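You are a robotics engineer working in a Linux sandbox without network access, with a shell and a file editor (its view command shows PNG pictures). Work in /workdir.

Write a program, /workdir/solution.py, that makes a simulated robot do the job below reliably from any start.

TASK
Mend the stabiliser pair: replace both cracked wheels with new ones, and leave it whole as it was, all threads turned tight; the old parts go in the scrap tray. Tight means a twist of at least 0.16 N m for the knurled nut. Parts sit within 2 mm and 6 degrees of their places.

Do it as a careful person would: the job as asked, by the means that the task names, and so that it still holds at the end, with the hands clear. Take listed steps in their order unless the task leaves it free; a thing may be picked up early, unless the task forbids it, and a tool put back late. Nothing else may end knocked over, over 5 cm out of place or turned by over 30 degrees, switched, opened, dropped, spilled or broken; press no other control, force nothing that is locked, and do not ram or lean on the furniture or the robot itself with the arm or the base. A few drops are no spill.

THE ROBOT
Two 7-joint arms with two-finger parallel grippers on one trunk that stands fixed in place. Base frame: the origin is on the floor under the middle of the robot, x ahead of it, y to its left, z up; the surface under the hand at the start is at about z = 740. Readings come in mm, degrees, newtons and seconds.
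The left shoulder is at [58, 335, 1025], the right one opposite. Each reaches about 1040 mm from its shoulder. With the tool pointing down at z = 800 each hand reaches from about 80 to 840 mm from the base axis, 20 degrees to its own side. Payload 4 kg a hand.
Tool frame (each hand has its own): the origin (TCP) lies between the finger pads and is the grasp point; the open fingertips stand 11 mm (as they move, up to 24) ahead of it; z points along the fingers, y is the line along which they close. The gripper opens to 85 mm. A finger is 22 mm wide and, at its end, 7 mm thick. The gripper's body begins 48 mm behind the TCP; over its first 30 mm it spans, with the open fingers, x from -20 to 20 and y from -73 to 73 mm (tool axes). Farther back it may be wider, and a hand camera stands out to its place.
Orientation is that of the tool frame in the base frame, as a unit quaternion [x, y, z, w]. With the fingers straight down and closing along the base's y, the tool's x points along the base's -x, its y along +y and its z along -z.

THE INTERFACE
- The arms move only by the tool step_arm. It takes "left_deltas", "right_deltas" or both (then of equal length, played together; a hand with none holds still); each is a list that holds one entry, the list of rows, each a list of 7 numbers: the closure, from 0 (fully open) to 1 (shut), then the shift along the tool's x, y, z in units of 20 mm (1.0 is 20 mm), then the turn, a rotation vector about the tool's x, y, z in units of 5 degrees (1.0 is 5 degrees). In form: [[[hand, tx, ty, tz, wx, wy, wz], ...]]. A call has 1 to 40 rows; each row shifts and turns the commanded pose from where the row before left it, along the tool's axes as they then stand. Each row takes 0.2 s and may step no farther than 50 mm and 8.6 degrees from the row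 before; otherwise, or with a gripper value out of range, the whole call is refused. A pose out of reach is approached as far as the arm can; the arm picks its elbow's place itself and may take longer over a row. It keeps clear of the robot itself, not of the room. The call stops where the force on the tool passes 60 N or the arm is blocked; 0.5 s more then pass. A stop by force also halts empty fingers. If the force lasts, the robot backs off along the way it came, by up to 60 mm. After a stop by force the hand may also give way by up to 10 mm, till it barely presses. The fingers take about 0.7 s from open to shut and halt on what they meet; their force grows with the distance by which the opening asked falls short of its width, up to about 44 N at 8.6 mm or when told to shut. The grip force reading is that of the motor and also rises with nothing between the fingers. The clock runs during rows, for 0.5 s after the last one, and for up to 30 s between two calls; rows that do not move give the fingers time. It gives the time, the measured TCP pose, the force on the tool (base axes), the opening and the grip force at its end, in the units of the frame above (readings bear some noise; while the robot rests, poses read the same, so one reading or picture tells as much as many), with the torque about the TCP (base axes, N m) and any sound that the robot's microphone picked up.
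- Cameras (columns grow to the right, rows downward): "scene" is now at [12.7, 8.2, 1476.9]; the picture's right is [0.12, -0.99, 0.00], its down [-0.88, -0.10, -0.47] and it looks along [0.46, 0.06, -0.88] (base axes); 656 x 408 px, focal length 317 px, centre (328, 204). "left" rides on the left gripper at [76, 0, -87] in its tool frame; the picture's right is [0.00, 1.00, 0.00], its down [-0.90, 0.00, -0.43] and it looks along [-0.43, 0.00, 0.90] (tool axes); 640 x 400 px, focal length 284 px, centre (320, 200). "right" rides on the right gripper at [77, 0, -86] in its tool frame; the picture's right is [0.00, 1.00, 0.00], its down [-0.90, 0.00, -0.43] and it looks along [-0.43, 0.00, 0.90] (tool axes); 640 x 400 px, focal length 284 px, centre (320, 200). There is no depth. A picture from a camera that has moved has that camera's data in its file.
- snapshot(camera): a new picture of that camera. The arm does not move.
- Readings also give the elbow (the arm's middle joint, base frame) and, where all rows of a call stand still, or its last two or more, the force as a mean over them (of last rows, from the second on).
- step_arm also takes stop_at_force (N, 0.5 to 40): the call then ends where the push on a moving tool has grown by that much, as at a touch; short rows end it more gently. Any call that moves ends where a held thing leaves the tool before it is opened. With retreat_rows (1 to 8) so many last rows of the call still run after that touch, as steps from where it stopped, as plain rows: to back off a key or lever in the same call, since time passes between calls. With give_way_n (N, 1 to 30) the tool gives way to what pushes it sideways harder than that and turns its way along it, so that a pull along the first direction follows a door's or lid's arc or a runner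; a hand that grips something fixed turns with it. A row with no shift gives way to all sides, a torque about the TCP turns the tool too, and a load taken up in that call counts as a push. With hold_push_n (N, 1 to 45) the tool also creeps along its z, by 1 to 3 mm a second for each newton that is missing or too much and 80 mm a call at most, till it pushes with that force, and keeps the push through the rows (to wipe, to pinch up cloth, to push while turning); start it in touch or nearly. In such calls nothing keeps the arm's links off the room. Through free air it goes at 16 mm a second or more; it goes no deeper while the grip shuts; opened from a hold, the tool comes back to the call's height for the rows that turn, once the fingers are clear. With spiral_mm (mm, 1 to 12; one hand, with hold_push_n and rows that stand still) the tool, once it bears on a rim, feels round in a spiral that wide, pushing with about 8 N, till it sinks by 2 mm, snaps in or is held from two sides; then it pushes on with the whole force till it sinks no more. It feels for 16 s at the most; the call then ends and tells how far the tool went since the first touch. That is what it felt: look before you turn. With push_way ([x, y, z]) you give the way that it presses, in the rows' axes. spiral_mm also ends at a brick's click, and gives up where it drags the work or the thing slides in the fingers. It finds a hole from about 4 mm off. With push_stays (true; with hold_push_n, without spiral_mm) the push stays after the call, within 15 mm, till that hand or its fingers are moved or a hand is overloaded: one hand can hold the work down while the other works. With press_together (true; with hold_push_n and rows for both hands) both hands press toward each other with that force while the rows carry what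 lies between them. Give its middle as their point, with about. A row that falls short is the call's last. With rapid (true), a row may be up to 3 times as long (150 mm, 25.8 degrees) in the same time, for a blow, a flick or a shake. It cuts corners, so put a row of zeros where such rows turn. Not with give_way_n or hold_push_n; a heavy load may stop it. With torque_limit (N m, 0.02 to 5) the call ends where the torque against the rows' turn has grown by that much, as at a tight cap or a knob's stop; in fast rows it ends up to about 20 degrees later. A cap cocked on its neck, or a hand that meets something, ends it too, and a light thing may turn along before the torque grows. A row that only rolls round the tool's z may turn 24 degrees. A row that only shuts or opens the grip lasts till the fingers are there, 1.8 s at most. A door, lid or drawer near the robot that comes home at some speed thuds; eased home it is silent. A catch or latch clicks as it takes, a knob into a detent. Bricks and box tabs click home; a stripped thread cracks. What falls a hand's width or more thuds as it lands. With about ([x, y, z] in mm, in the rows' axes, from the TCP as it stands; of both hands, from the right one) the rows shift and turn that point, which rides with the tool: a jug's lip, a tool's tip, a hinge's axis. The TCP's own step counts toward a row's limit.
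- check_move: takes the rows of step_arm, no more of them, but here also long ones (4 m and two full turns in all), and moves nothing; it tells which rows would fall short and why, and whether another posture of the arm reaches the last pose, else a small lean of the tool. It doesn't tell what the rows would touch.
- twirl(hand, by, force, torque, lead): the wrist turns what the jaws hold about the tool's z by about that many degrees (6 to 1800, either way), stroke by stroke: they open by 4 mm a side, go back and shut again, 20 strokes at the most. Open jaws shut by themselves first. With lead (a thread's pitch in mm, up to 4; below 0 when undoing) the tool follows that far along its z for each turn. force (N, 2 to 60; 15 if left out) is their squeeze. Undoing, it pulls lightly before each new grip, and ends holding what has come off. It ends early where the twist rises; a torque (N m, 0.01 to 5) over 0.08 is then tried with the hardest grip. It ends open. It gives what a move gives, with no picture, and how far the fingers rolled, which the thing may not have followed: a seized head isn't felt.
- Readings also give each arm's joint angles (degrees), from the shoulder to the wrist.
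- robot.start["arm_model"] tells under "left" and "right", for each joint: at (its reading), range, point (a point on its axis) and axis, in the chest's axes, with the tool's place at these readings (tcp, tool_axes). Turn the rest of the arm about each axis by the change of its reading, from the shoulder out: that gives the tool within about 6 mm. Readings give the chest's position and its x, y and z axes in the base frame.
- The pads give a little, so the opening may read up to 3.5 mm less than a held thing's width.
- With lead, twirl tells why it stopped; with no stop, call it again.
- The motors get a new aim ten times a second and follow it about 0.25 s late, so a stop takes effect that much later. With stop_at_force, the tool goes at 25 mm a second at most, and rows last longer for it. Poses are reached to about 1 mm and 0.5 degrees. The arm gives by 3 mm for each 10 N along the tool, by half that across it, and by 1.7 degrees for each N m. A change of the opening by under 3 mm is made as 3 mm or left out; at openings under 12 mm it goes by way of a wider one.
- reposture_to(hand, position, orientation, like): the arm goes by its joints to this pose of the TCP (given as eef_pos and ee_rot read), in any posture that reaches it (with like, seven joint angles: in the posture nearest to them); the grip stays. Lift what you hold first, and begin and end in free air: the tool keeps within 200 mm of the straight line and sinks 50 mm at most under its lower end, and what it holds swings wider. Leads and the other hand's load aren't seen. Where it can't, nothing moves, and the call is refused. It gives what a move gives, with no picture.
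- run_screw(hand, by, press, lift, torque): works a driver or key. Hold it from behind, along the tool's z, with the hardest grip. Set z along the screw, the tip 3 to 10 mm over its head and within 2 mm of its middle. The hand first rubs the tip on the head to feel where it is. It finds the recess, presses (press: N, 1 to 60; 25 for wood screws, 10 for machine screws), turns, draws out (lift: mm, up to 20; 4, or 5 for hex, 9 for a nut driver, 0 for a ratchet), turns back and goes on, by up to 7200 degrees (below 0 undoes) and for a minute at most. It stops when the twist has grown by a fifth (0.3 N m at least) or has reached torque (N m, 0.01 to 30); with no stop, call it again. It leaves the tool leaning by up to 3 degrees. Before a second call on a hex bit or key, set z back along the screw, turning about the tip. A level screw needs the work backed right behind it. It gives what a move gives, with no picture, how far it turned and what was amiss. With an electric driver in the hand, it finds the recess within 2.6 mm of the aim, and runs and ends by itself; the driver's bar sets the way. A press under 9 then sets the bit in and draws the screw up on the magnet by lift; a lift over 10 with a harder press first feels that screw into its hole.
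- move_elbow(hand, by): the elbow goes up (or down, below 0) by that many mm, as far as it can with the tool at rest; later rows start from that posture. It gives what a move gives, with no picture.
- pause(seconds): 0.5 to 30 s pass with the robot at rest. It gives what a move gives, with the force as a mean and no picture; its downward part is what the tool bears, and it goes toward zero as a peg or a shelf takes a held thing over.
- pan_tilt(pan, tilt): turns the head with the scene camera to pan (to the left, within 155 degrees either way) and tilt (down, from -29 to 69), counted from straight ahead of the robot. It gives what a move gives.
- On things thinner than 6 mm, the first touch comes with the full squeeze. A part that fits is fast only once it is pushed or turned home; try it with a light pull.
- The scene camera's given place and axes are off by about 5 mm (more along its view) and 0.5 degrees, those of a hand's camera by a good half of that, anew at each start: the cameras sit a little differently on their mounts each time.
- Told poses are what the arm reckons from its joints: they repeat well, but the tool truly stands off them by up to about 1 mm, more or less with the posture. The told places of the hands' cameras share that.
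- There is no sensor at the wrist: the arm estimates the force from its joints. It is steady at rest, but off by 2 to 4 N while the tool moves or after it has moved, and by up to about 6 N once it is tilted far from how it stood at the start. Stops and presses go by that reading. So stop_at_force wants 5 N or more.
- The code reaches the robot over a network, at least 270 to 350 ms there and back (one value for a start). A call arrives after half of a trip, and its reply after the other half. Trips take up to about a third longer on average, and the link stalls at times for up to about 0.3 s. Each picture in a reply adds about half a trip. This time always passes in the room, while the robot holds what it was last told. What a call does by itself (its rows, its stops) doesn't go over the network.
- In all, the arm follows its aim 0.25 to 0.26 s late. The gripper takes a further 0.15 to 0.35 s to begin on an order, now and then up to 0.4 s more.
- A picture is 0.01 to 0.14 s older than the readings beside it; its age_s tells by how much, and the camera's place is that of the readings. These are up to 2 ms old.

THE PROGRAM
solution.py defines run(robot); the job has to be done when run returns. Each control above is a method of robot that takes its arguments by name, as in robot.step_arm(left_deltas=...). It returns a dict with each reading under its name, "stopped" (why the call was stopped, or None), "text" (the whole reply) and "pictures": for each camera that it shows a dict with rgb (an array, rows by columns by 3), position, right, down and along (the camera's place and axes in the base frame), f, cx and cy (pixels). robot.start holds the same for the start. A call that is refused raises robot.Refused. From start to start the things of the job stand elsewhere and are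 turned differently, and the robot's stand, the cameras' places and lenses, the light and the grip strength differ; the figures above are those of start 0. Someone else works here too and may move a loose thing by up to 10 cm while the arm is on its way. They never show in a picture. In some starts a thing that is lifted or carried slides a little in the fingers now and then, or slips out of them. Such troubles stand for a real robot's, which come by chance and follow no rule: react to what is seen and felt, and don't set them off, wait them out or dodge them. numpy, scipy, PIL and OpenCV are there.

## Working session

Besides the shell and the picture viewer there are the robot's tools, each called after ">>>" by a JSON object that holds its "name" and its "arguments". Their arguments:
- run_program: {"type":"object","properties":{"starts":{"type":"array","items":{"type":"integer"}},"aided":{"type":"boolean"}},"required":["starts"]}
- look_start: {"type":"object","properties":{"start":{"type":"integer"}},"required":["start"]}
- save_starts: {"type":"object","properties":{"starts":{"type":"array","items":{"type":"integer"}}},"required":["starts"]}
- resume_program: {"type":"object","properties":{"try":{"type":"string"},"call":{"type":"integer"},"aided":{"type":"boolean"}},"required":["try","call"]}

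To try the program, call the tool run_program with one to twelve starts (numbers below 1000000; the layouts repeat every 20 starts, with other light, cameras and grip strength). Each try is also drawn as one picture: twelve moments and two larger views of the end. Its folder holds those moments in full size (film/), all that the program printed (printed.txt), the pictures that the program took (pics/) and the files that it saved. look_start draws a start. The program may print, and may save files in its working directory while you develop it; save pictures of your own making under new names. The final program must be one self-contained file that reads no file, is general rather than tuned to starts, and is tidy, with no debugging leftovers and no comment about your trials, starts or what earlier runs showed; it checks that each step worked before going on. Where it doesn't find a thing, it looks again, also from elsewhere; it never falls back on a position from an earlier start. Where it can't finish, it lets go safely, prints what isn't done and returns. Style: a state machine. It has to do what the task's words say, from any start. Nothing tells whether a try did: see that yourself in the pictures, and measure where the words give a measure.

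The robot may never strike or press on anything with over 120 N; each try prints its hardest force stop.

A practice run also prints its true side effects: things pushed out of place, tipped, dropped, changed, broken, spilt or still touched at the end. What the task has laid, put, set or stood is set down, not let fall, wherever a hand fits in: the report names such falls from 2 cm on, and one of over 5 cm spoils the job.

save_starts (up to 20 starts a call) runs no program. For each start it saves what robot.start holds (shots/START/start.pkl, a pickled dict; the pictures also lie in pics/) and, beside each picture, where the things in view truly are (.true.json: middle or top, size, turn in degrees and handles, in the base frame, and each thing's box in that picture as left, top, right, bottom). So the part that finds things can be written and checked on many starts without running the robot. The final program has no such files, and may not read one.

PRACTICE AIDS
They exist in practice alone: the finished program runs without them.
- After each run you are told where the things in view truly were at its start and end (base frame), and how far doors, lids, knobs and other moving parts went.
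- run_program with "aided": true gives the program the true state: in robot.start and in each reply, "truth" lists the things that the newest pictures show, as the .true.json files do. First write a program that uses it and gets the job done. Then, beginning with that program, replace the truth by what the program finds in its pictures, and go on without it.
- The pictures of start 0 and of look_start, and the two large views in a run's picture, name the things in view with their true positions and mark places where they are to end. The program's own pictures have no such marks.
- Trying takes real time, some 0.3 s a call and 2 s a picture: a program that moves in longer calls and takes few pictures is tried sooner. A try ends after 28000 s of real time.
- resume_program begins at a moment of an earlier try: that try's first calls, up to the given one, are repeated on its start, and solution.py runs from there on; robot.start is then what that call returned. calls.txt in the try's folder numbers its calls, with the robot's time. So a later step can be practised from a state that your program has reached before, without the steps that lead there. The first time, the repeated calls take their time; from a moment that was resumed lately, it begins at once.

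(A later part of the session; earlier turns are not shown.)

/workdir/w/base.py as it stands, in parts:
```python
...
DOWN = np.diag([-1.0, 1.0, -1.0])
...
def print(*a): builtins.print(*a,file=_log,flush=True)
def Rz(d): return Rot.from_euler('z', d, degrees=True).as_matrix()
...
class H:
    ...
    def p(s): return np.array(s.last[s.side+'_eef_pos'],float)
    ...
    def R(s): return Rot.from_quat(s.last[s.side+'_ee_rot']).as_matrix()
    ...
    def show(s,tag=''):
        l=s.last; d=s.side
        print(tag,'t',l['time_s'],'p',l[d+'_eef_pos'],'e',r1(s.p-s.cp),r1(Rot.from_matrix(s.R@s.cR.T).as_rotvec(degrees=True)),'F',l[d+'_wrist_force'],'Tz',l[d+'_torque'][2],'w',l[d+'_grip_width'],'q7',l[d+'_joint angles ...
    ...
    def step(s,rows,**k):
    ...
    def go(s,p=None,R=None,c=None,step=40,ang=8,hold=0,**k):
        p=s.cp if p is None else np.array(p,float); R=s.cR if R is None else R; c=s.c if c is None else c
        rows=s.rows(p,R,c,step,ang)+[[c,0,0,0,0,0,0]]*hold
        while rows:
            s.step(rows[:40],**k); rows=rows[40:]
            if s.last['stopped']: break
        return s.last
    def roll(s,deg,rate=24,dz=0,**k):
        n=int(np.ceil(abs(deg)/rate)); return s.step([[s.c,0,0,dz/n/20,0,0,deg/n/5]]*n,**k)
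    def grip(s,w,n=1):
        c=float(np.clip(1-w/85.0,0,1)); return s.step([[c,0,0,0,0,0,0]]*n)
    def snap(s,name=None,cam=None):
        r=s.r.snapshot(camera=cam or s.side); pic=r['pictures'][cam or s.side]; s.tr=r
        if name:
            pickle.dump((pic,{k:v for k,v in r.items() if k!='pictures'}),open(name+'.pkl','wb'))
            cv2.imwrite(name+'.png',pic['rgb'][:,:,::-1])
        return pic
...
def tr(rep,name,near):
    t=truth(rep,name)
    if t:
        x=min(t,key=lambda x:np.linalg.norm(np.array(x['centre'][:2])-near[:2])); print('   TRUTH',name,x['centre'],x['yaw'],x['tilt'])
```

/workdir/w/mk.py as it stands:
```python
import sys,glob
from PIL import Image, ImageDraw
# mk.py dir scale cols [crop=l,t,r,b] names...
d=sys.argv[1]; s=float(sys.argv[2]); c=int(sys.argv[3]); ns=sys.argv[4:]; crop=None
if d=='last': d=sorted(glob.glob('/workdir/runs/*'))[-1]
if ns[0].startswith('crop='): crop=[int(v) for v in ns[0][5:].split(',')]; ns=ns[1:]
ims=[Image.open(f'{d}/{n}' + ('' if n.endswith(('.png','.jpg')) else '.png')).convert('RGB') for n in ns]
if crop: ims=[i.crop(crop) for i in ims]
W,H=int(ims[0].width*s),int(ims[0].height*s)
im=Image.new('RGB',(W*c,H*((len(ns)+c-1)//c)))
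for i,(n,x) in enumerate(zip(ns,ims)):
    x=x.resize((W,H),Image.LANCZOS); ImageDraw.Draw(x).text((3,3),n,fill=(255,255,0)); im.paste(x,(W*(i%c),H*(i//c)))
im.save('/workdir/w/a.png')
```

```bash
cd /workdir && tail -8 runs/005_start0/calls.txt; cat > w/e5.py <<'E'
def run(robot):
    L=H(robot,'left'); R=H(robot,'right')
    A=np.array([395,-35,0.])
    Q=Rz(-135)@DOWN
    R.cR=Rz(15)@DOWN; R.cp=A+[0,0,860.25]
    def park(P,z,zt=895):
        R.go(P+[0,0,zt],Q); R.go(P+[0,0,z+6]); R.go(P+[0,0,z-6],step=3,stop_at_force=6); R.show('touch'); zz=R.p[2]; R.grip(R.w+15); R.go(P+[0,0,zt]); return zz
    Pc=np.array([260,-110,0.]);Pn=np.array([260,-40,0.]);Pk=np.array([260,30,0.])
    R.go(R.cp-[0,0,2.5])
    for i in range(4):
        R.grip(42); R.roll(300); R.grip(0); R.show('grip'); R.go(R.cp+[0,0,1.5])
        for k in range(2):
            R.roll(-150,torque_limit=1.2); R.show('undo'); 
        z=R.p[2]
        R.go(R.cp+[0,0,3],hold=2); R.show('pull');R.snap(); tr(R.tr,'knurled nut',A)
        if R.p[2]-z>2: break
        R.go(R.cp-[0,0,3.25])
    R.go(A+[0,0,895],step=5); R.show(); R.snap('nut_held'); tr(R.tr,'knurled nut',A)
    zn=park(Pn,764)
    R.go(A+[0,0,895],c=0.5); R.snap('collar_on'); R.go(A+[0,0,841.5]); R.grip(0); R.show('collar'); R.go(A+[0,0,895],step=10); R.snap('collar_held')
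    zk=park(Pk,765)
    R.go(A+[0,0,895],c=0.4); R.go(A+[0,0,822]); R.grip(0); R.show('wheel'); R.go(A+[0,0,915],step=10); R.snap('old_held')
    park(np.array([432-65,-313,0.]),791,915)
    R.go(A+[0,0,915],c=1); R.go(A+[0,0,885]); R.go(A+[0,0,865],step=2,stop_at_force=6); R.show('axle top')
    R.go(A+[0,0,915]); R.go(A+[70,0,915]); R.go(A+[70,70,915]); R.snap('axle_far')
    R.go([330,-330,1000],c=0)
    L.last=R.last
    QL=Rz(135)@DOWN
    W=np.array([298,306,0.])
    L.go(W+[0,0,900],QL); L.show(); L.snap('new900'); L.go(W+[0,0,830]); L.snap('new830'); L.go(W+[0,0,786],c=0.4); L.show(); L.snap('new_pre'); L.grip(0); L.show()
    L.go(W+[0,0,915]); L.snap('new_held'); L.go(A+[0,0,915]); L.go(A+[0,0,902]); L.show('above'); L.snap('new_above')
    L.go(A+[0,0,815],step=5,stop_at_force=8); L.show('insert'); L.snap('new_in'); tr(L.tr,'new red wheel',A)
E
cat w/base.py w/e5.py > solution.py
```

```text
59 103.6 s step_arm
60 108.5 s step_arm
61 110.6 s step_arm
62 115.4 s step_arm
63 116.8 s step_arm
64 117.1 s snapshot
65 119.1 s step_arm
66 119.4 s snapshot
```

>>> {"name": "resume_program", "arguments": {"try": "005_start0", "call": 63, "aided": true}}

```text
start 0: the program ran to its end; ended at 248 s after 77 calls; force stops 0; side effects: none; picture: runs/006_start0/film.png
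truly, at the start (base frame, mm): new red wheel middle [298.0, 306.0, 760.0], turned -97.0 degrees; axle collar middle [395.0, 135.0, 821.0], turned -90.0 degrees; new red wheel middle [433.0, 492.0, 760.0], turned -118.0 degrees; axle collar middle [395.0, -35.0, 821.0], turned -90.0 degrees; knurled nut middle [395.0, 135.0, 832.0], turned -90.0 degrees; end cap middle [395.0, 135.0, 848.0], turned -90.0 degrees; knurled nut middle [395.0, -35.0, 832.0], turned -90.0 degrees; end cap middle [395.0, -35.0, 848.0], turned -90.0 degrees; cracked wheel middle [395.0, 135.0, 796.0], turned -90.0 degrees; cracked wheel middle [395.0, -35.0, 796.0], turned -90.0 degrees; scrap tray top [432.0, -317.0, 744.0], turned -93.0 degrees; scrap tray middle [432.0, -317.0, 758.0], turned -93.0 degrees; leaflet middle [713.0, 147.0, 873.0], turned -90.0 degrees
truly, at the end (base frame, mm): new red wheel middle [365.0, 289.0, 760.0], turned -97.0 degrees; axle collar middle [395.0, 135.0, 821.0], turned -90.0 degrees; new red wheel middle [433.0, 492.0, 760.0], turned -118.0 degrees; axle collar middle [260.0, 30.0, 745.0], turned -99.0 degrees; knurled nut middle [395.0, 135.0, 832.0], turned -90.0 degrees; end cap middle [395.0, 135.0, 848.0], turned -90.0 degrees; knurled nut middle [259.0, -40.0, 746.0], turned -2.0 degrees; end cap middle [260.0, -110.0, 749.0], turned -90.0 degrees; cracked wheel middle [395.0, 135.0, 796.0], turned -90.0 degrees; cracked wheel middle [368.0, -313.0, 764.0], turned -90.0 degrees; scrap tray top [432.0, -317.0, 744.0], turned -93.0 degrees; scrap tray middle [432.0, -317.0, 758.0], turned -93.0 degrees; leaflet middle [713.0, 147.0, 873.0], turned -90.0 degrees
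```

```bash
cd /workdir; d=$(ls -d runs/* | tail -1); cat $d/log.txt | cut -c1-230; tail -5 $d/calls.txt; python3 w/mk.py last 1.3 4 crop=190,80,450,350 nut_held collar_on collar_held old_held new830 new_held new_above new_in
```

```text
grip t 125.6 p [394.7, -34.9, 858.2] e [-0.3, 0.1, 0.5] [0.0, 0.2, -0.1] F [0.0, -1.7, 1.4] Tz 0.19 w 29.7 q7 -97.9 
undo t 129.2 p [395.0, -34.6, 858.8] e [0.0, 0.4, -0.5] [-0.1, -0.0, 0.2] F [-2.5, 2.0, -0.5] Tz 0.15 w 29.7 q7 -23.9 
undo t 132.3 p [393.8, -35.3, 859.5] e [-1.2, -0.3, 0.2] [0.2, 0.0, 0.5] F [-4.5, 0.3, 0.2] Tz 0.09 w 29.7 q7 94.8 
pull t 133.7 p [393.9, -35.3, 859.5] e [-1.1, -0.3, -2.8] [0.2, 0.1, 0.5] F [-3.4, 0.0, -5.4] Tz 0.11 w 29.7 q7 94.9 
   TRUTH knurled nut [395.0, -35.0, 840.0] -98.0 0
grip t 143.8 p [394.5, -35.1, 858.8] e [-0.5, -0.1, -0.2] [0.1, -0.2, 0.2] F [0.3, 0.1, 1.9] Tz 0.15 w 29.7 q7 -97.9 
undo t 147.5 p [395.2, -34.3, 859.6] e [0.2, 0.7, -0.9] [0.0, -0.1, 0.1] F [-2.1, 2.3, -4.5] Tz -0.07 w 29.7 q7 -24.4 
undo t 150.5 p [393.7, -35.4, 860.3] e [-1.3, -0.4, -0.2] [0.1, 0.0, 0.4] F [-5.9, 0.3, -1.9] Tz 0.06 w 29.7 q7 94.6 
pull t 151.9 p [393.7, -35.4, 860.3] e [-1.3, -0.4, -3.2] [-0.0, 0.1, 0.3] F [-5.0, -0.1, -7.8] Tz 0.06 w 29.7 q7 94.6 
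   TRUTH knurled nut [395.0, -35.0, 841.0] -158.0 0
grip t 162.2 p [394.8, -34.6, 860.2] e [-0.2, 0.4, -0.0] [0.0, 0.0, -0.1] F [-0.3, 0.5, -0.5] Tz 0.09 w 29.9 q7 -95.3 
undo t 165.8 p [395.3, -34.7, 861.9] e [0.3, 0.3, 0.1] [0.0, -0.1, 0.1] F [0.1, -1.0, -1.0] Tz 0.05 w 29.9 q7 -19.9 
undo t 168.9 p [394.7, -35.3, 861.3] e [-0.3, -0.3, -0.5] [-0.0, 0.2, 0.2] F [-2.8, 1.2, 0.5] Tz 0.1 w 29.9 q7 97.1 
pull t 170.2 p [394.7, -35.1, 864.6] e [-0.3, -0.1, -0.1] [-0.1, 0.2, 0.1] F [-1.0, 1.0, -1.4] Tz 0.08 w 29.9 q7 97.1 
   TRUTH knurled nut [396.0, -35.0, 845.0] 143.0 0
 t 172.9 p [394.7, -34.8, 894.9] e [-0.3, 0.2, -0.1] [-0.1, 0.2, 0.1] F [-0.2, 0.6, -2.2] Tz 0.08 w 29.9 q7 98.9 
   TRUTH knurled nut [396.0, -35.0, 875.0] 143.0 0
touch t 181.1 p [259.4, -40.1, 765.1] e [-0.6, -0.1, 0.0] [-0.1, 0.1, 0.4] F [-2.0, 0.5, 1.9] Tz 0.21 w 29.7 q7 -64.1 ["stopped in row 4 (right hand): the force on the tool changed by as much as was asked; the commanded pose now l
collar t 189.0 p [394.7, -34.6, 841.4] e [-0.3, 0.4, -0.1] [-0.1, -0.0, -0.1] F [-0.4, -0.4, 1.0] Tz 0.12 w 26.0 q7 -35.3 
touch t 196.4 p [259.5, 30.3, 764.9] e [-0.5, 0.3, 0.0] [0.1, 0.1, 0.0] F [-2.0, 0.0, 1.9] Tz 0.15 w 25.5 q7 -62.5 ["stopped in row 5 (right hand): the force on the tool changed by as much as was asked; the commanded pose now lies
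wheel t 204.2 p [394.0, -34.9, 821.4] e [-1.0, 0.1, -0.6] [0.2, 0.2, 0.0] F [-0.8, 0.4, 0.1] Tz 0.09 w 36.1 q7 -36.1 
touch t 213.2 p [367.6, -312.8, 789.5] e [0.6, 0.2, 0.0] [0.2, 0.2, 0.0] F [-1.5, 0.0, 3.2] Tz 0.13 w 36.1 q7 -16.3 ["stopped in row 5 (right hand): the force on the tool changed by as much as was asked; the commanded pose now lie
axle top t 221.9 p [394.0, -34.7, 874.3] e [-1.0, 0.3, 0.0] [-0.1, -0.1, 0.0] F [-0.8, 1.0, 1.9] Tz 0.12 w 0.0 q7 -32.1 ["stopped in row 9 (right hand): the force on the tool changed by as much as was asked; the commanded pose now
 t 233.2 p [297.8, 306.5, 900.3] e [-0.2, 0.5, 0.3] [0.2, -0.2, 0.3] F [-1.6, -1.7, 0.7] Tz 0.06 w 85.1 q7 27.5 
 t 236.6 p [298.5, 305.9, 786.3] e [0.5, -0.1, 0.3] [0.1, -0.1, 0.1] F [0.2, -2.1, 0.8] Tz 0.04 w 51.3 q7 -6.8 
 t 238.8 p [299.5, 306.0, 787.6] e [1.5, -0.0, 1.6] [0.0, -0.5, 0.2] F [-0.2, -1.2, 4.7] Tz 0.03 w 0.0 q7 -7.2 
above t 244.7 p [395.4, -34.7, 902.0] e [0.4, 0.3, 0.0] [0.2, -0.2, 0.1] F [-0.3, -0.4, 0.3] Tz 0.07 w 0.0 q7 -27.6 
insert t 247.7 p [395.7, -34.3, 873.6] e [0.7, 0.7, 0.0] [0.2, -0.2, 0.2] F [-2.5, 0.0, 0.8] Tz 0.09 w 0.0 q7 -28.8 ["stopped in row 9 (left hand): the force on the tool changed by as much as was asked; the commanded pose now lies
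   TRUTH new red wheel [365.0, 289.0, 760.0] -97.0 0
136 243.7 s step_arm
137 244.7 s step_arm
138 245.0 s snapshot
139 247.7 s step_arm
140 248.0 s snapshot
```

View /workdir/w/a.png

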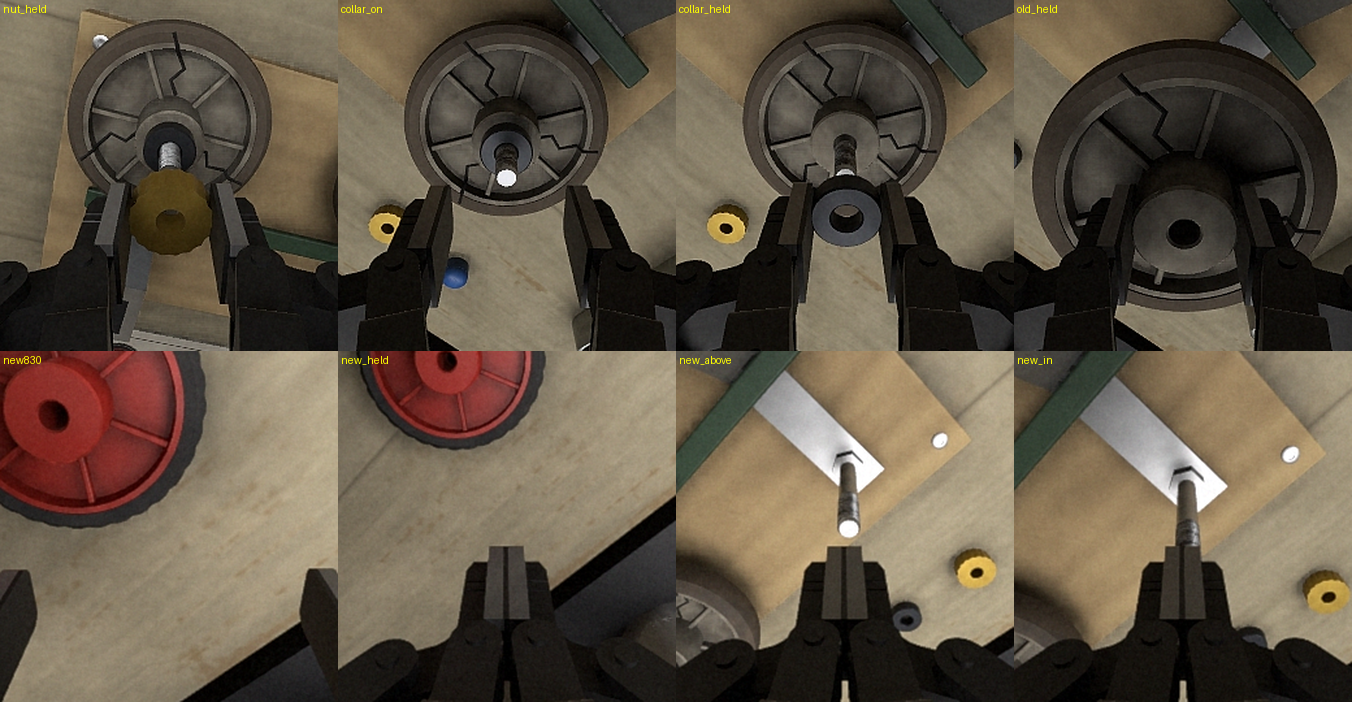

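```bash
cd /workdir && cat > w/e6.py <<'E'
def run(robot):
    L=H(robot,'left'); R=H(robot,'right')
    A=np.array([395,-35,0.])
    Q=Rz(-135)@DOWN; QL=Rz(135)@DOWN
    L.cR=QL; R.cR=Q
    Pc=np.array([260,-110,0.]);Pn=np.array([259.5,-40,0.]);Pk=np.array([260,30,0.])
    W=np.array([365,289,0.])
    L.go(A+[0,0,915]);
    L.go(W+[0,0,915],QL,c=0); L.show(); L.snap('new900'); L.go(W+[0,0,830]); L.snap('new830'); L.go(W+[0,0,786],c=0.4); L.show(); L.snap('new_pre'); L.grip(0); L.show()
    L.go(W+[0,0,915]); L.snap('new_held'); L.go(A+[0,0,915]); L.go(A+[0,0,902]); L.show('above'); L.snap('new_above');tr(L.tr,'new red wheel',A)
    L.go(A+[0,0,815],step=5,stop_at_force=8); L.show('insert'); L.snap('new_in'); tr(L.tr,'new red wheel',A)
    if L.p[2]>880:
        L.step([[1,0,0,0,0,0,0]]*3,hold_push_n=8,spiral_mm=4); L.show('spiral'); L.snap('new_in2'); tr(L.tr,'new red wheel',A)
        L.go([L.p[0],L.p[1],815],step=5,stop_at_force=8); L.show('insert')
    L.grip(55); L.go(A+[0,0,915]); L.snap('new_on'); tr(L.tr,'new red wheel',A); L.go([350,350,1000])
    R.last=L.last
    R.go(Pk+[0,0,915],c=0.4); R.go(Pk+[0,0,820]); R.snap('collar820'); tr(R.tr,'axle collar',Pk); R.go(Pk+[0,0,765.5]); R.snap('collar_pre'); R.grip(0); R.show()
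    R.go(Pk+[0,0,890]); R.go(A+[0,0,890]); R.go(A+[0,0,879]); R.snap('collar_above'); R.show('above')
    R.go(A+[0,0,835],step=4,stop_at_force=8); R.show('insert'); R.snap('collar_in'); tr(R.tr,'axle collar',A)
    if R.p[2]>860:
        R.step([[1,0,0,0,0,0,0]]*3,hold_push_n=8,spiral_mm=4); R.show('spiral')
        R.go([R.p[0],R.p[1],835],step=5,stop_at_force=8); R.show('insert')
    R.grip(45); R.go(A+[0,0,890]); R.snap('collar_on'); tr(R.tr,'axle collar',A)
    R.go(Pn+[0,0,890],c=0.4); R.go(Pn+[0,0,820]); R.snap('nut820'); tr(R.tr,'knurled nut',Pn); R.go(Pn+[0,0,765.5]); R.snap('nut_pre'); R.grip(0); R.show()
    R.go(Pn+[0,0,890]); R.go(A+[0,0,890]); R.roll(-150); R.go(A+[0,0,879]); R.snap('nut_above'); R.show('above')
    R.go(A+[0,0,850],step=4,stop_at_force=8); R.show('insert'); R.snap('nut_in'); tr(R.tr,'knurled nut',A)
    if R.p[2]>868:
        R.step([[1,0,0,0,0,0,0]]*3,hold_push_n=8,spiral_mm=4); R.show('spiral')
    for i in range(9):
        R.go(R.cp-[0,0,2 if i==0 else 1.25]); R.show('press')
        R.roll(300,torque_limit=0.4); R.show('screw'); R.snap(); tr(R.tr,'knurled nut',A)
        if R.last['stopped']: break
        R.grip(42); R.roll(-300); R.go([A[0],A[1],R.cp[2]+(1 if i==0 else 0)]); R.grip(0)
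E
cat w/base.py w/e6.py > solution.py
```

```text
(no output)
```

>>> {"name": "resume_program", "arguments": {"try": "006_start0", "call": 140, "aided": true}}

```text
start 0: the program ran to its end; ended at 458 s after 102 calls; force stops 0; side effects: stab nut1 is still touched; picture: runs/007_start0/film.png
truly, at the start (base frame, mm): new red wheel middle [298.0, 306.0, 760.0], turned -97.0 degrees; axle collar middle [395.0, 135.0, 821.0], turned -90.0 degrees; new red wheel middle [433.0, 492.0, 760.0], turned -118.0 degrees; axle collar middle [395.0, -35.0, 821.0], turned -90.0 degrees; knurled nut middle [395.0, 135.0, 832.0], turned -90.0 degrees; end cap middle [395.0, 135.0, 848.0], turned -90.0 degrees; knurled nut middle [395.0, -35.0, 832.0], turned -90.0 degrees; end cap middle [395.0, -35.0, 848.0], turned -90.0 degrees; cracked wheel middle [395.0, 135.0, 796.0], turned -90.0 degrees; cracked wheel middle [395.0, -35.0, 796.0], turned -90.0 degrees; scrap tray top [432.0, -317.0, 744.0], turned -93.0 degrees; scrap tray middle [432.0, -317.0, 758.0], turned -93.0 degrees; leaflet middle [713.0, 147.0, 873.0], turned -90.0 degrees
truly, at the end (base frame, mm): new red wheel middle [395.0, -35.0, 796.0], turned -99.0 degrees; axle collar middle [395.0, 135.0, 821.0], turned -90.0 degrees; new red wheel middle [433.0, 492.0, 760.0], turned -118.0 degrees; axle collar middle [259.0, 28.0, 745.0], turned -86.0 degrees; knurled nut middle [395.0, 135.0, 832.0], turned -90.0 degrees; end cap middle [395.0, 135.0, 848.0], turned -90.0 degrees; knurled nut middle [395.0, -35.0, 832.0], turned 154.0 degrees; end cap middle [260.0, -110.0, 749.0], turned -90.0 degrees; cracked wheel middle [395.0, 135.0, 796.0], turned -90.0 degrees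; cracked wheel middle [367.0, -313.0, 764.0], turned -90.0 degrees; scrap tray top [432.0, -317.0, 744.0], turned -93.0 degrees; scrap tray middle [432.0, -317.0, 758.0], turned -93.0 degrees; leaflet middle [713.0, 147.0, 873.0], turned -90.0 degrees
```

```bash
cd /workdir; d=$(ls -d runs/* | tail -1); cat $d/log.txt | cut -c1-250; tail -5 $d/calls.txt; python3 w/mk.py last 1.3 4 crop=190,80,450,350 new830 new_pre new_above new_on collar820 collar_above nut820 nut_in
```

```text
 t 257.9 p [364.1, 289.1, 915.4] e [-0.9, 0.1, 0.4] [-0.0, -0.1, -0.0] F [-1.4, -0.4, 0.2] Tz 0.04 w 85.1 q7 16.4 
 t 261.9 p [364.1, 288.7, 786.3] e [-0.9, -0.3, 0.3] [0.0, 0.0, -0.0] F [1.9, -3.5, 0.1] Tz 0.13 w 51.3 q7 -5.3 
 t 264.3 p [364.1, 288.6, 786.6] e [-0.9, -0.4, 0.6] [0.0, 0.0, -0.0] F [-1.1, -0.4, 3.7] Tz -0.02 w 35.6 q7 -5.2 
above t 270.1 p [394.7, -35.1, 902.2] e [-0.3, -0.1, 0.2] [0.1, -0.0, -0.0] F [-1.5, -1.6, -1.2] Tz 0.13 w 35.6 q7 -26.8 
   TRUTH new red wheel [396.0, -36.0, 875.0] -99.0 0
insert t 275.1 p [394.0, -34.7, 822.5] e [-1.0, 0.3, 0.0] [0.0, 0.0, -0.0] F [-2.4, -2.8, -0.3] Tz 0.06 w 35.6 q7 -30.4 ["stopped in row 18 (left hand): the force on the tool changed by as much as was asked; the commanded pose now lies on the row's l
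   TRUTH new red wheel [396.0, -35.0, 796.0] -99.0 0
   TRUTH new red wheel [395.0, -35.0, 796.0] -99.0 0
   TRUTH axle collar [260.0, 30.0, 745.0] -90.0 0
 t 291.4 p [257.0, 29.7, 767.0] e [-3.0, -0.3, 1.5] [0.1, 0.0, 0.2] F [-1.3, 0.6, 0.4] Tz 0.1 w 26.0 q7 -60.3 
above t 295.8 p [394.9, -34.9, 878.7] e [-0.1, 0.1, -0.3] [-0.0, 0.1, 0.0] F [1.4, 0.2, 1.7] Tz 0.01 w 0.0 q7 -29.1 
insert t 297.7 p [394.3, -35.1, 874.1] e [-0.7, -0.1, 0.0] [-0.1, 0.2, 0.0] F [-0.1, 0.1, 2.1] Tz 0.08 w 0.0 q7 -29.2 ["stopped in row 4 (right hand): the force on the tool changed by as much as was asked; the commanded pose now lies on the row's lin
   TRUTH axle collar [259.0, 28.0, 745.0] -86.0 0
spiral t 315.6 p [396.3, -30.9, 874.3] e [0.0, 0.0, 0.0] [-0.1, 0.2, 0.0] F [-4.3, 0.2, 6.2] Tz 0.13 w 0.0 q7 -28.7 ['the right tool went since the first touch: [1.6, 4.1, 0.0]']
insert t 316.9 p [397.3, -31.9, 874.1] e [1.0, -1.0, 0.0] [-0.0, 0.1, -0.1] F [-2.1, 0.7, 0.4] Tz 0.11 w 0.0 q7 -28.5 ["stopped in row 2 (right hand): the force on the tool changed by as much as was asked; the commanded pose now lies on the row's lin
   TRUTH axle collar [259.0, 28.0, 745.0] -86.0 0
   TRUTH knurled nut [259.0, -40.0, 746.0] -7.0 0
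 t 326.9 p [260.3, -41.8, 766.2] e [0.8, -1.8, 0.7] [0.0, 0.0, -0.1] F [0.1, 0.9, 0.3] Tz -0.01 w 29.9 q7 -59.0 
above t 335.8 p [396.4, -36.5, 879.4] e [1.4, -1.5, 0.4] [0.1, 0.2, 0.2] F [0.4, 0.3, 0.6] Tz 0.21 w 29.9 q7 96.5 
insert t 337.8 p [396.6, -36.8, 876.3] e [1.6, -1.8, 0.0] [0.1, 0.2, 0.2] F [0.5, 0.0, 2.3] Tz 0.13 w 29.9 q7 96.4 ["stopped in row 3 (right hand): the force on the tool changed by as much as was asked; the commanded pose now lies on the row's line, 
   TRUTH knurled nut [397.0, -37.0, 856.0] 144.0 0
spiral t 344.2 p [394.6, -35.3, 861.6] e [0.0, 0.0, 0.0] [0.0, 0.0, 0.0] F [0.4, 0.8, 2.5] Tz -0.06 w 29.9 q7 95.6 ['the right tool went since the first touch: [-1.9, 1.4, -14.6]', 'stopped in row 3 (right hand): it sank and bears again, or is held f
press t 345.2 p [394.6, -35.3, 861.6] e [0.0, 0.0, 2.0] [0.0, -0.1, 0.0] F [-0.4, 0.1, 6.6] Tz -0.06 w 29.9 q7 95.6 
screw t 352.7 p [394.9, -34.2, 859.8] e [0.3, 1.1, 0.2] [0.2, -0.2, -0.2] F [-1.3, 3.3, 1.0] Tz 0.09 w 29.9 q7 -96.3 
   TRUTH knurled nut [395.0, -35.0, 840.0] -156.0 0
press t 363.0 p [394.9, -35.0, 860.8] e [-0.1, 0.0, 1.4] [0.2, 0.0, -0.0] F [-0.5, 0.2, 3.4] Tz 0.31 w 29.7 q7 105.1 
screw t 367.8 p [395.1, -34.0, 859.2] e [0.1, 1.0, -0.1] [0.3, -0.0, -0.1] F [-0.1, 2.1, 0.3] Tz 0.06 w 29.7 q7 -96.2 
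   TRUTH knurled nut [395.0, -35.0, 839.0] -96.0 0
press t 378.5 p [395.5, -34.8, 859.2] e [0.5, 0.2, 1.1] [0.1, 0.0, -0.1] F [-1.4, -0.5, 2.4] Tz 0.19 w 29.9 q7 104.8 
screw t 383.4 p [395.1, -33.4, 857.8] e [0.1, 1.6, -0.3] [0.4, -0.1, -0.2] F [-1.9, -0.1, 1.0] Tz 0.09 w 29.9 q7 -95.4 
   TRUTH knurled nut [395.0, -35.0, 838.0] -36.0 0
press t 393.7 p [395.1, -34.8, 858.1] e [0.1, 0.2, 1.2] [0.2, -0.1, 0.1] F [-1.2, -1.1, 3.4] Tz 0.08 w 29.9 q7 106.4 
screw t 398.6 p [395.1, -33.9, 856.7] e [0.1, 1.1, -0.1] [0.3, -0.0, -0.1] F [-2.0, 1.6, 1.3] Tz 0.03 w 29.9 q7 -95.3 
   TRUTH knurled nut [395.0, -35.0, 836.0] 24.0 0
press t 409.0 p [395.1, -34.9, 856.9] e [0.1, 0.1, 1.3] [0.3, -0.2, -0.2] F [0.6, -0.2, 2.9] Tz 0.13 w 29.7 q7 104.8 
screw t 413.7 p [395.2, -33.8, 855.5] e [0.2, 1.2, -0.1] [0.4, 0.1, -0.1] F [-1.7, 2.8, 0.6] Tz 0.06 w 29.7 q7 -97.1 
   TRUTH knurled nut [395.0, -35.0, 835.0] 84.0 0
press t 424.6 p [395.2, -35.0, 855.8] e [0.2, 0.0, 1.4] [0.1, -0.2, 0.1] F [1.4, 0.2, 2.0] Tz 0.12 w 29.9 q7 104.0 
screw t 429.5 p [395.3, -33.5, 854.3] e [0.3, 1.5, -0.1] [0.5, -0.0, -0.2] F [-1.1, 1.5, 0.3] Tz 0.06 w 29.9 q7 -94.7 
   TRUTH knurled nut [395.0, -35.0, 834.0] 144.0 0
press t 440.1 p [395.0, -34.8, 854.6] e [0.0, 0.2, 1.5] [0.2, 0.0, 0.1] F [0.0, 0.9, 3.7] Tz 0.08 w 29.9 q7 106.8 
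screw t 444.9 p [395.3, -33.7, 852.9] e [0.3, 1.3, -0.2] [0.3, -0.0, -0.1] F [-1.6, 1.9, 1.5] Tz 0.21 w 29.9 q7 -96.4 
   TRUTH knurled nut [395.0, -35.0, 833.0] -156.0 0
press t 455.2 p [395.0, -34.8, 853.9] e [0.0, 0.2, 2.0] [0.1, 0.0, -0.1] F [-0.4, 0.1, 6.4] Tz 0.11 w 29.7 q7 105.4 
screw t 457.1 p [395.1, -35.3, 852.8] e [0.0, 0.0, 0.0] [0.0, 0.0, 0.0] F [-1.0, 0.6, 1.0] Tz -0.16 w 29.7 q7 70.7 ['stopped in row 4 (right hand): the torque grew by the amount asked; the commanded pose is now the measured one']
   TRUTH knurled nut [395.0, -35.0, 832.0] 154.0 0
238 452.7 s step_arm
239 454.2 s step_arm
240 455.2 s step_arm
241 457.1 s step_arm
242 457.4 s snapshot
```

View /workdir/w/a.png

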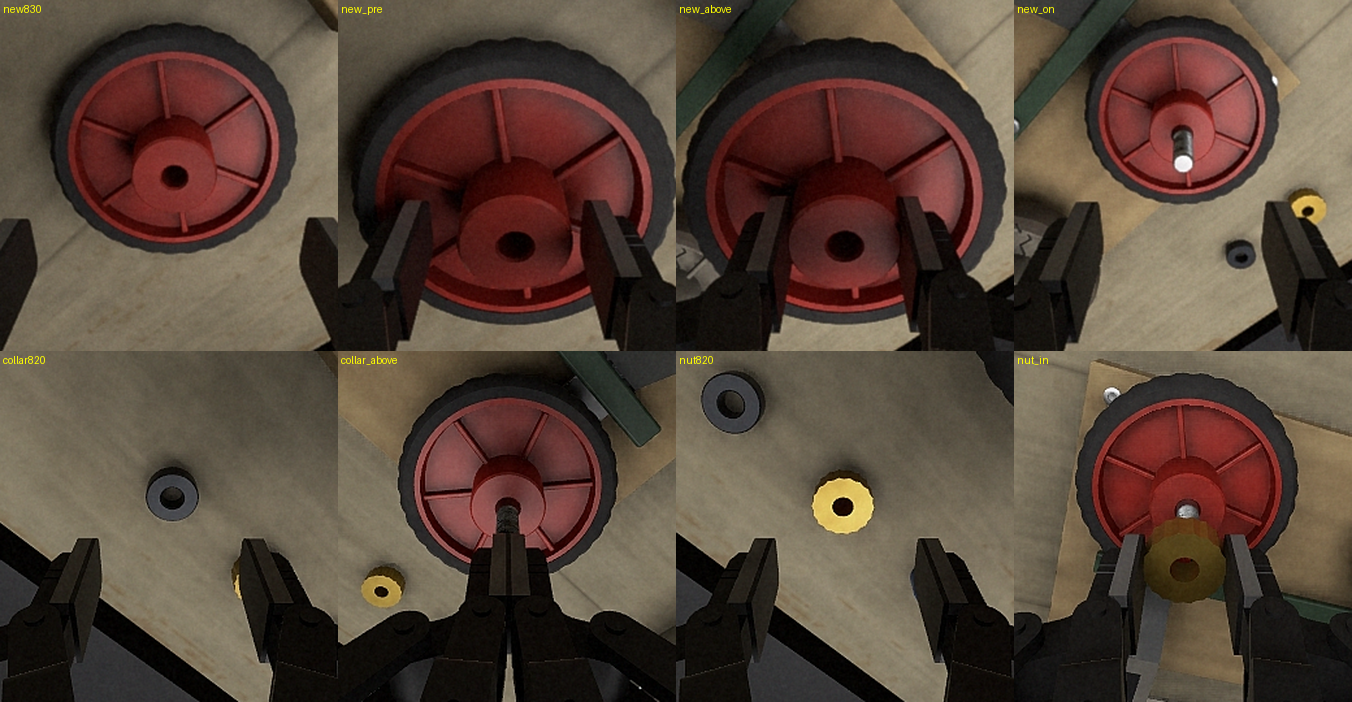

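```bash
cd /workdir; ls runs; sed -n 168,186p runs/007_start0/calls.txt | tr '\n' ';'; cat > w/e7.py <<'E'
def run(robot):
    L=H(robot,'left'); R=H(robot,'right')
    A=np.array([395,-35,0.])
    R.roll(25,rate=8); R.show('pre')
    for i in range(22):
        R.step([[1,0,0,0,0,0,0.8]]+[[1,0,0,0,0,0,0]]*3); R.show('turn%d'%(29+4*i)); R.snap(); tr(R.tr,'knurled nut',A)
    R.grip(42); R.snap(); tr(R.tr,'knurled nut',A)
E
cat w/base.py w/e7.py > solution.py
```

```text
002_start0
003_start0
004_start0
005_start0
006_start0
007_start0
168 295.8 s step_arm;169 296.1 s snapshot;170 297.7 s step_arm;171 298.0 s snapshot;172 315.6 s step_arm;173 316.9 s step_arm;174 318.5 s step_arm;175 319.5 s step_arm;176 319.8 s snapshot;177 321.5 s step_arm;178 322.8 s step_arm;179 323.0 s snapshot;180 324.6 s step_arm;181 324.8 s snapshot;182 326.9 s step_arm;183 328.5 s step_arm;184 330.9 s step_arm;185 334.0 s step_arm;186 335.8 s step_arm;
```

>>> {"name": "resume_program", "arguments": {"try": "007_start0", "call": 240, "aided": true}}

```text
start 0: the program ran to its end; ended at 481 s after 47 calls; force stops 1, the hardest at 77 N; side effects: none; picture: runs/008_start0/film.png
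truly, at the start (base frame, mm): new red wheel middle [298.0, 306.0, 760.0], turned -97.0 degrees; axle collar middle [395.0, 135.0, 821.0], turned -90.0 degrees; new red wheel middle [433.0, 492.0, 760.0], turned -118.0 degrees; axle collar middle [395.0, -35.0, 821.0], turned -90.0 degrees; knurled nut middle [395.0, 135.0, 832.0], turned -90.0 degrees; end cap middle [395.0, 135.0, 848.0], turned -90.0 degrees; knurled nut middle [395.0, -35.0, 832.0], turned -90.0 degrees; end cap middle [395.0, -35.0, 848.0], turned -90.0 degrees; cracked wheel middle [395.0, 135.0, 796.0], turned -90.0 degrees; cracked wheel middle [395.0, -35.0, 796.0], turned -90.0 degrees; scrap tray top [432.0, -317.0, 744.0], turned -93.0 degrees; scrap tray middle [432.0, -317.0, 758.0], turned -93.0 degrees; leaflet middle [713.0, 147.0, 873.0], turned -90.0 degrees
truly, at the end (base frame, mm): new red wheel middle [395.0, -35.0, 796.0], turned -98.0 degrees; axle collar middle [395.0, 135.0, 821.0], turned -90.0 degrees; new red wheel middle [433.0, 492.0, 760.0], turned -118.0 degrees; axle collar middle [395.0, -36.0, 821.0], turned -90.0 degrees; knurled nut middle [395.0, 135.0, 832.0], turned -90.0 degrees; end cap middle [395.0, 135.0, 848.0], turned -90.0 degrees; knurled nut middle [394.0, -81.0, 805.0], turned 150.0 degrees; end cap middle [260.0, -110.0, 749.0], turned -90.0 degrees; cracked wheel middle [395.0, 135.0, 796.0], turned -90.0 degrees; cracked wheel middle [367.0, -313.0, 764.0], turned -90.0 degrees; scrap tray top [432.0, -317.0, 744.0], turned -93.0 degrees; scrap tray middle [432.0, -317.0, 758.0], turned -93.0 degrees; leaflet middle [713.0, 147.0, 873.0], turned -90.0 degrees
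```

```bash
cd /workdir; d=$(ls -d runs/* | tail -1); cat $d/log.txt | paste - - | sed -e 's/ p \[[^]]*\]//; s/TRUTH knurled nut//' | cut -c1-220
```

```text
pre t 433.2 e [0.5, 1.1, -0.1] [0.1, 0.1, 0.3] F [4.7, 2.6, 2.2] Tz 0.36 w 9.7 q7 153.7 ['stops so far: 1, the hardest at 77 N']	turn29 t 434.8 p [394.1, -34.4, 869.0] e [0.5, 1.0, -0.1] [0.1, 0.0, 0.3] F [4.4, 2.0, 1.5]
    [394.0, -81.0, 805.0] 150.0 178	turn33 t 436.9 e [0.7, 1.0, -0.1] [0.1, 0.1, 0.6] F [4.7, 2.4, 0.4] Tz 0.49 w 9.2 q7 146.8 ['stops so far: 1, the hardest at 77 N']
    [394.0, -81.0, 805.0] 150.0 178	turn37 t 438.9 e [0.8, 0.7, -0.1] [0.2, 0.1, 0.4] F [4.2, 3.6, 0.4] Tz 0.33 w 9.7 q7 142.7 ['stops so far: 1, the hardest at 77 N']
    [394.0, -81.0, 805.0] 150.0 178	turn41 t 440.9 e [0.6, 0.3, 0.0] [0.3, 0.0, 0.4] F [5.1, 2.4, 1.6] Tz 0.32 w 9.7 q7 138.9 ['stops so far: 1, the hardest at 77 N']
    [394.0, -81.0, 805.0] 150.0 178	turn45 t 443.0 e [0.6, 0.1, -0.1] [0.1, 0.1, 0.1] F [4.7, 1.1, 2.3] Tz 0.44 w 9.7 q7 134.7 ['stops so far: 1, the hardest at 77 N']
    [394.0, -81.0, 805.0] 150.0 178	turn49 t 445.0 e [0.5, -0.1, -0.1] [0.1, -0.1, 0.1] F [4.1, 1.0, 2.4] Tz 0.27 w 9.7 q7 130.6 ['stops so far: 1, the hardest at 77 N']
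    [394.0, -81.0, 805.0] 150.0 178	turn53 t 447.0 e [0.6, -0.4, 0.0] [0.1, 0.1, 0.2] F [3.8, 2.0, 2.2] Tz 0.29 w 9.7 q7 127.0 ['stops so far: 1, the hardest at 77 N']
    [394.0, -81.0, 805.0] 150.0 178	turn57 t 449.1 e [0.5, -0.6, 0.0] [0.1, 0.1, -0.1] F [5.0, 2.0, 2.3] Tz 0.39 w 9.2 q7 122.7 ['stops so far: 1, the hardest at 77 N']
    [394.0, -81.0, 805.0] 150.0 178	turn61 t 451.1 e [0.4, -0.7, 0.0] [-0.1, 0.0, 0.3] F [2.9, 1.1, 2.1] Tz 0.3 w 9.2 q7 119.2 ['stops so far: 1, the hardest at 77 N']
    [394.0, -81.0, 805.0] 150.0 178	turn65 t 453.2 e [0.3, -0.8, 0.0] [-0.2, 0.2, 0.6] F [2.4, 0.4, 2.9] Tz 0.45 w 9.2 q7 115.6 ['stops so far: 1, the hardest at 77 N']
    [394.0, -81.0, 805.0] 150.0 178	turn69 t 455.2 e [0.0, -0.9, -0.3] [0.1, 0.1, 0.5] F [3.7, -0.5, 2.9] Tz 0.47 w 9.7 q7 111.7 ['stops so far: 1, the hardest at 77 N']
    [394.0, -81.0, 805.0] 150.0 178	turn73 t 457.3 e [0.1, -0.7, -0.3] [-0.3, 0.1, 0.4] F [3.8, -0.1, 2.3] Tz 0.41 w 9.7 q7 107.5 ['stops so far: 1, the hardest at 77 N']
    [394.0, -81.0, 805.0] 150.0 178	turn77 t 459.3 e [-0.2, -0.8, -0.4] [-0.2, 0.0, 0.2] F [4.0, -1.3, 3.3] Tz 0.23 w 9.7 q7 103.5 ['stops so far: 1, the hardest at 77 N']
    [394.0, -81.0, 805.0] 150.0 178	turn81 t 461.4 e [-0.1, -0.7, -0.4] [-0.4, 0.3, -0.0] F [2.3, -1.2, 2.8] Tz 0.24 w 9.7 q7 99.8 ['stops so far: 1, the hardest at 77 N']
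    [394.0, -81.0, 805.0] 150.0 178	turn85 t 463.4 e [-0.2, -0.8, -0.4] [-0.3, 0.0, -0.1] F [2.3, 0.0, 3.1] Tz 0.28 w 9.7 q7 95.4 ['stops so far: 1, the hardest at 77 N']
    [394.0, -81.0, 805.0] 150.0 178	turn89 t 465.5 e [-0.4, -0.7, -0.4] [-0.4, -0.1, 0.2] F [2.6, -1.6, 2.7] Tz 0.31 w 9.2 q7 91.7 ['stops so far: 1, the hardest at 77 N']
    [394.0, -81.0, 805.0] 150.0 178	turn93 t 467.6 e [-0.5, -0.8, -0.4] [-0.1, 0.0, 0.5] F [3.4, -0.9, 3.6] Tz 0.44 w 9.2 q7 88.3 ['stops so far: 1, the hardest at 77 N']
    [394.0, -81.0, 805.0] 150.0 178	turn97 t 469.7 e [-0.4, -0.7, -0.5] [-0.2, -0.1, 0.3] F [0.4, 0.9, 4.1] Tz 0.34 w 9.7 q7 84.4 ['stops so far: 1, the hardest at 77 N']
    [394.0, -81.0, 805.0] 150.0 178	turn101 t 471.8 e [-0.6, -0.9, -0.5] [-0.3, -0.0, 0.3] F [0.4, 0.3, 3.4] Tz 0.32 w 9.7 q7 80.3 ['stops so far: 1, the hardest at 77 N']
    [394.0, -81.0, 805.0] 150.0 178	turn105 t 473.9 e [-0.9, -0.9, -0.5] [-0.1, 0.0, 0.4] F [0.5, 0.1, 3.6] Tz 0.3 w 9.7 q7 76.6 ['stops so far: 1, the hardest at 77 N']
    [394.0, -81.0, 805.0] 150.0 178	turn109 t 475.9 e [-1.0, -0.7, -0.5] [-0.2, 0.2, 0.3] F [1.0, 0.3, 2.9] Tz 0.36 w 9.7 q7 72.9 ['stops so far: 1, the hardest at 77 N']
    [394.0, -81.0, 805.0] 150.0 178	turn113 t 478.0 e [-1.3, -0.7, -0.4] [0.0, 0.1, 0.3] F [0.3, -0.7, 2.6] Tz 0.25 w 9.7 q7 68.9 ['stops so far: 1, the hardest at 77 N']
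    [394.0, -81.0, 805.0] 150.0 178	   TRUTH knurled nut [394.0, -81.0, 805.0] 150.0 178
```

```bash
cd /workdir && cat > w/v0.py <<'E'
import numpy as np, cv2, pickle
from scipy.spatial.transform import Rotation as Rot
from scipy.optimize import least_squares
class View:
    def __init__(s,pic,fix=np.zeros(6)):
        s.rgb=pic['rgb'].astype(np.float32)
        s.R0=Rot.from_matrix(np.column_stack([pic['right'],pic['down'],pic['along']])).as_matrix()
        s.C0=np.array(pic['position'],float); s.f=pic['f']; s.c=np.array([pic['cx'],pic['cy']])-0.5
        s.set(fix)
    def set(s,fix):
        s.R=s.R0@Rot.from_rotvec(fix[3:6],degrees=True).as_matrix(); s.C=s.C0+s.R0@fix[:3]
    def project(s,P):
        q=(np.asarray(P)-s.C)@s.R; return q[...,:2]/q[...,2:]*s.f+s.c
def ring(r,z,n=72):
    a=np.arange(n)*2*np.pi/n; return np.column_stack([r*np.cos(a),r*np.sin(a),np.full(n,z,float)])
def outline(view,pts,n=80):
    uv=view.project(pts); idx=cv2.convexHull(uv.astype(np.float32),returnPoints=False).ravel()
    idx=np.append(idx,idx[0]); d=np.r_[0,np.cumsum(np.linalg.norm(np.diff(uv[idx],axis=0),axis=1))]
    t=np.arange(n)*d[-1]/n; k=np.searchsorted(d,t,side='right')-1; w=((t-d[k])/(d[k+1]-d[k]+1e-9))[:,None]
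    tan=uv[idx[k+1]]-uv[idx[k]]; nor=np.column_stack([tan[:,1],-tan[:,0]]); nor/=np.linalg.norm(nor,axis=1)[:,None]
    P=pts[idx[k]]*(1-w)+pts[idx[k+1]]*w
    nor*=np.sign(np.sum((view.project(P)-uv.mean(0))*nor,1))[:,None]
    return P,nor
def edges(img,uv,nor,reach):
    t=np.arange(-reach-1,reach+1.01,0.5); q=(uv[:,None]+nor[:,None]*t[None,:,None]).astype(np.float32)
    pr=cv2.remap(img,q[...,0],q[...,1],cv2.INTER_LINEAR,borderMode=cv2.BORDER_REPLICATE)
    g=pr[:,:-4]+pr[:,1:-3]-pr[:,3:-1]-pr[:,4:]; t=t[2:-2]
    k=np.clip(g.argmax(1),1,len(t)-2); i=np.arange(len(uv)); a,b,c=g[i,k-1],g[i,k],g[i,k+1]
    return t[k]+0.5*np.clip(0.5*(a-c)/np.minimum(a-2*b+c,-1e-6),-1,1), b
def load(f):
    pic,rep=pickle.load(open(f,'rb')); return View(pic),rep
E
cat > w/t1.py <<'E'
exec(open('w/v0.py').read())
vs=[load(f'runs/005_start0/cal{a}{i}.pkl')[0] for a in 'AB' for i in range(4)]
def capm(r,h,top,e=2):
    return np.vstack([ring(r,0),ring(r,h)]+[ring(r*np.cos(a)**(2/e),h+(top-h)*np.sin(a)**(2/e)) for a in np.radians([10,20,30,40,50,60,70,80,89])])
x=np.r_[np.zeros(6),395,-35,395,135,11,12]
for v in vs:
    c=v.rgb; v.img=cv2.GaussianBlur((c[...,2]-c[...,0]),(0,0),0.6)
for reach in(8,5,3,2,2):
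    obs=[]
    for v in vs:
        v.set(x[:6])
        for k in range(2):
            o=np.r_[x[6+2*k:8+2*k],839]
            uv=v.project(o+[0,0,10])
            if not(25<uv[0]<615 and 25<uv[1]<235 or 240<uv[0]<400 and 25<uv[1]<340): continue
            P,n=outline(v,capm(x[10],x[11],19)+o); uv=v.project(P); t,g=edges(v.img,uv,n,reach)
            obs.append((v,k,uv+n*t[:,None],n))
    def res(x):
        out=[]
        for v,k,e,n in obs:
            v.set(x[:6]); o=np.r_[x[6+2*k:8+2*k],839]
            m=v.project(capm(x[10],x[11],19)+o)
            out.append((m@n.T).max(0)-(e*n).sum(1))
        return np.concatenate(out+[x[:3]/3*2,x[3:6]/0.3*2])
    r=least_squares(res,x,loss='soft_l1',f_scale=0.5,diff_step=None,x_scale=1); x=r.x
    print(np.round(x,2),np.median(abs(r.fun)),len(obs))
for j,(v,k,e,n) in enumerate(obs):
    rr=r.fun[j*80:j*80+80]; d=np.linalg.lstsq(np.c_[n,np.ones(80)],rr,rcond=None)[0]; print(k,np.round(e.mean(0)),np.round(d,2),np.round(np.std(rr-np.c_[n,np.ones(80)]@d),2))
tiles=[]
for v,k,e,n in obs[:16]:
    c=e.mean(0).astype(int); im=cv2.getRectSubPix(v.rgb,(80,80),tuple(map(float,c))); im=cv2.resize(im,None,fx=3,fy=3,interpolation=cv2.INTER_CUBIC).clip(0,255).astype(np.uint8)
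    v.set(x[:6]); P,_=outline(v,capm(x[10],x[11],19)+np.r_[x[6+2*k:8+2*k],839])
    for u in v.project(P): cv2.circle(im,tuple(np.round((u-c+40)*3-.5).astype(int)),0,(255,255,0))
    tiles.append(im)
cv2.imwrite('w/a.png',np.vstack([np.hstack(tiles[:5]),np.hstack(tiles[-5:])])[...,::-1])
E
time python3 w/t1.py
```

```text
[-3.9000e-01  5.4300e+00 -7.7000e-01  3.7000e-01  7.0000e-02  3.0000e-02
  3.9417e+02 -3.4060e+01  3.9493e+02  1.3167e+02  9.8500e+00  1.4290e+01] 0.5111560884528439 10
[-5.0000e-01  4.4400e+00 -4.4100e+00  8.0000e-02  1.1000e-01  3.0000e-02
  3.9405e+02 -3.4000e+01  3.9494e+02  1.3486e+02  1.0650e+01  1.2830e+01] 0.2384203103054361 10
[-4.9000e-01  4.4000e+00 -4.4500e+00  8.0000e-02  1.1000e-01  4.0000e-02
  3.9405e+02 -3.4000e+01  3.9496e+02  1.3492e+02  1.0670e+01  1.2740e+01] 0.2340407822130146 10
[-4.9000e-01  4.4700e+00 -4.2900e+00  1.0000e-01  1.1000e-01  4.0000e-02
  3.9405e+02 -3.4000e+01  3.9496e+02  1.3478e+02  1.0660e+01  1.2740e+01] 0.22892034989561694 10
[-5.0000e-01  4.3900e+00 -4.4200e+00  8.0000e-02  1.1000e-01  4.0000e-02
  3.9405e+02 -3.4000e+01  3.9495e+02  1.3490e+02  1.0670e+01  1.2750e+01] 0.2311948458146702 10
0 [320. 188.] [-0.13  0.24  0.09] 0.12
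1 [571. 189.] [ 0.06 -0.09  0.08] 0.13
0 [320. 188.] [-0.38  0.16 -0.08] 0.21
0 [320. 188.] [ 0.09  0.17 -0.04] 0.31
1 [ 67. 186.] [ 0.07 -0.13 -0.04] 0.19
0 [320. 189.] [-0.06 -0.34  0.17] 0.17
0 [320. 223.] [ 0.05 -0.08  0.14] 0.21
0 [320. 222.] [ 0.04 -0.13 -0.19] 0.2
0 [320. 222.] [-0.26 -0.23 -0.12] 0.19
0 [320. 222.] [0.71 1.09 0.12] 0.17
real	0m4.550s
user	0m6.274s
sys	0m0.230s
```

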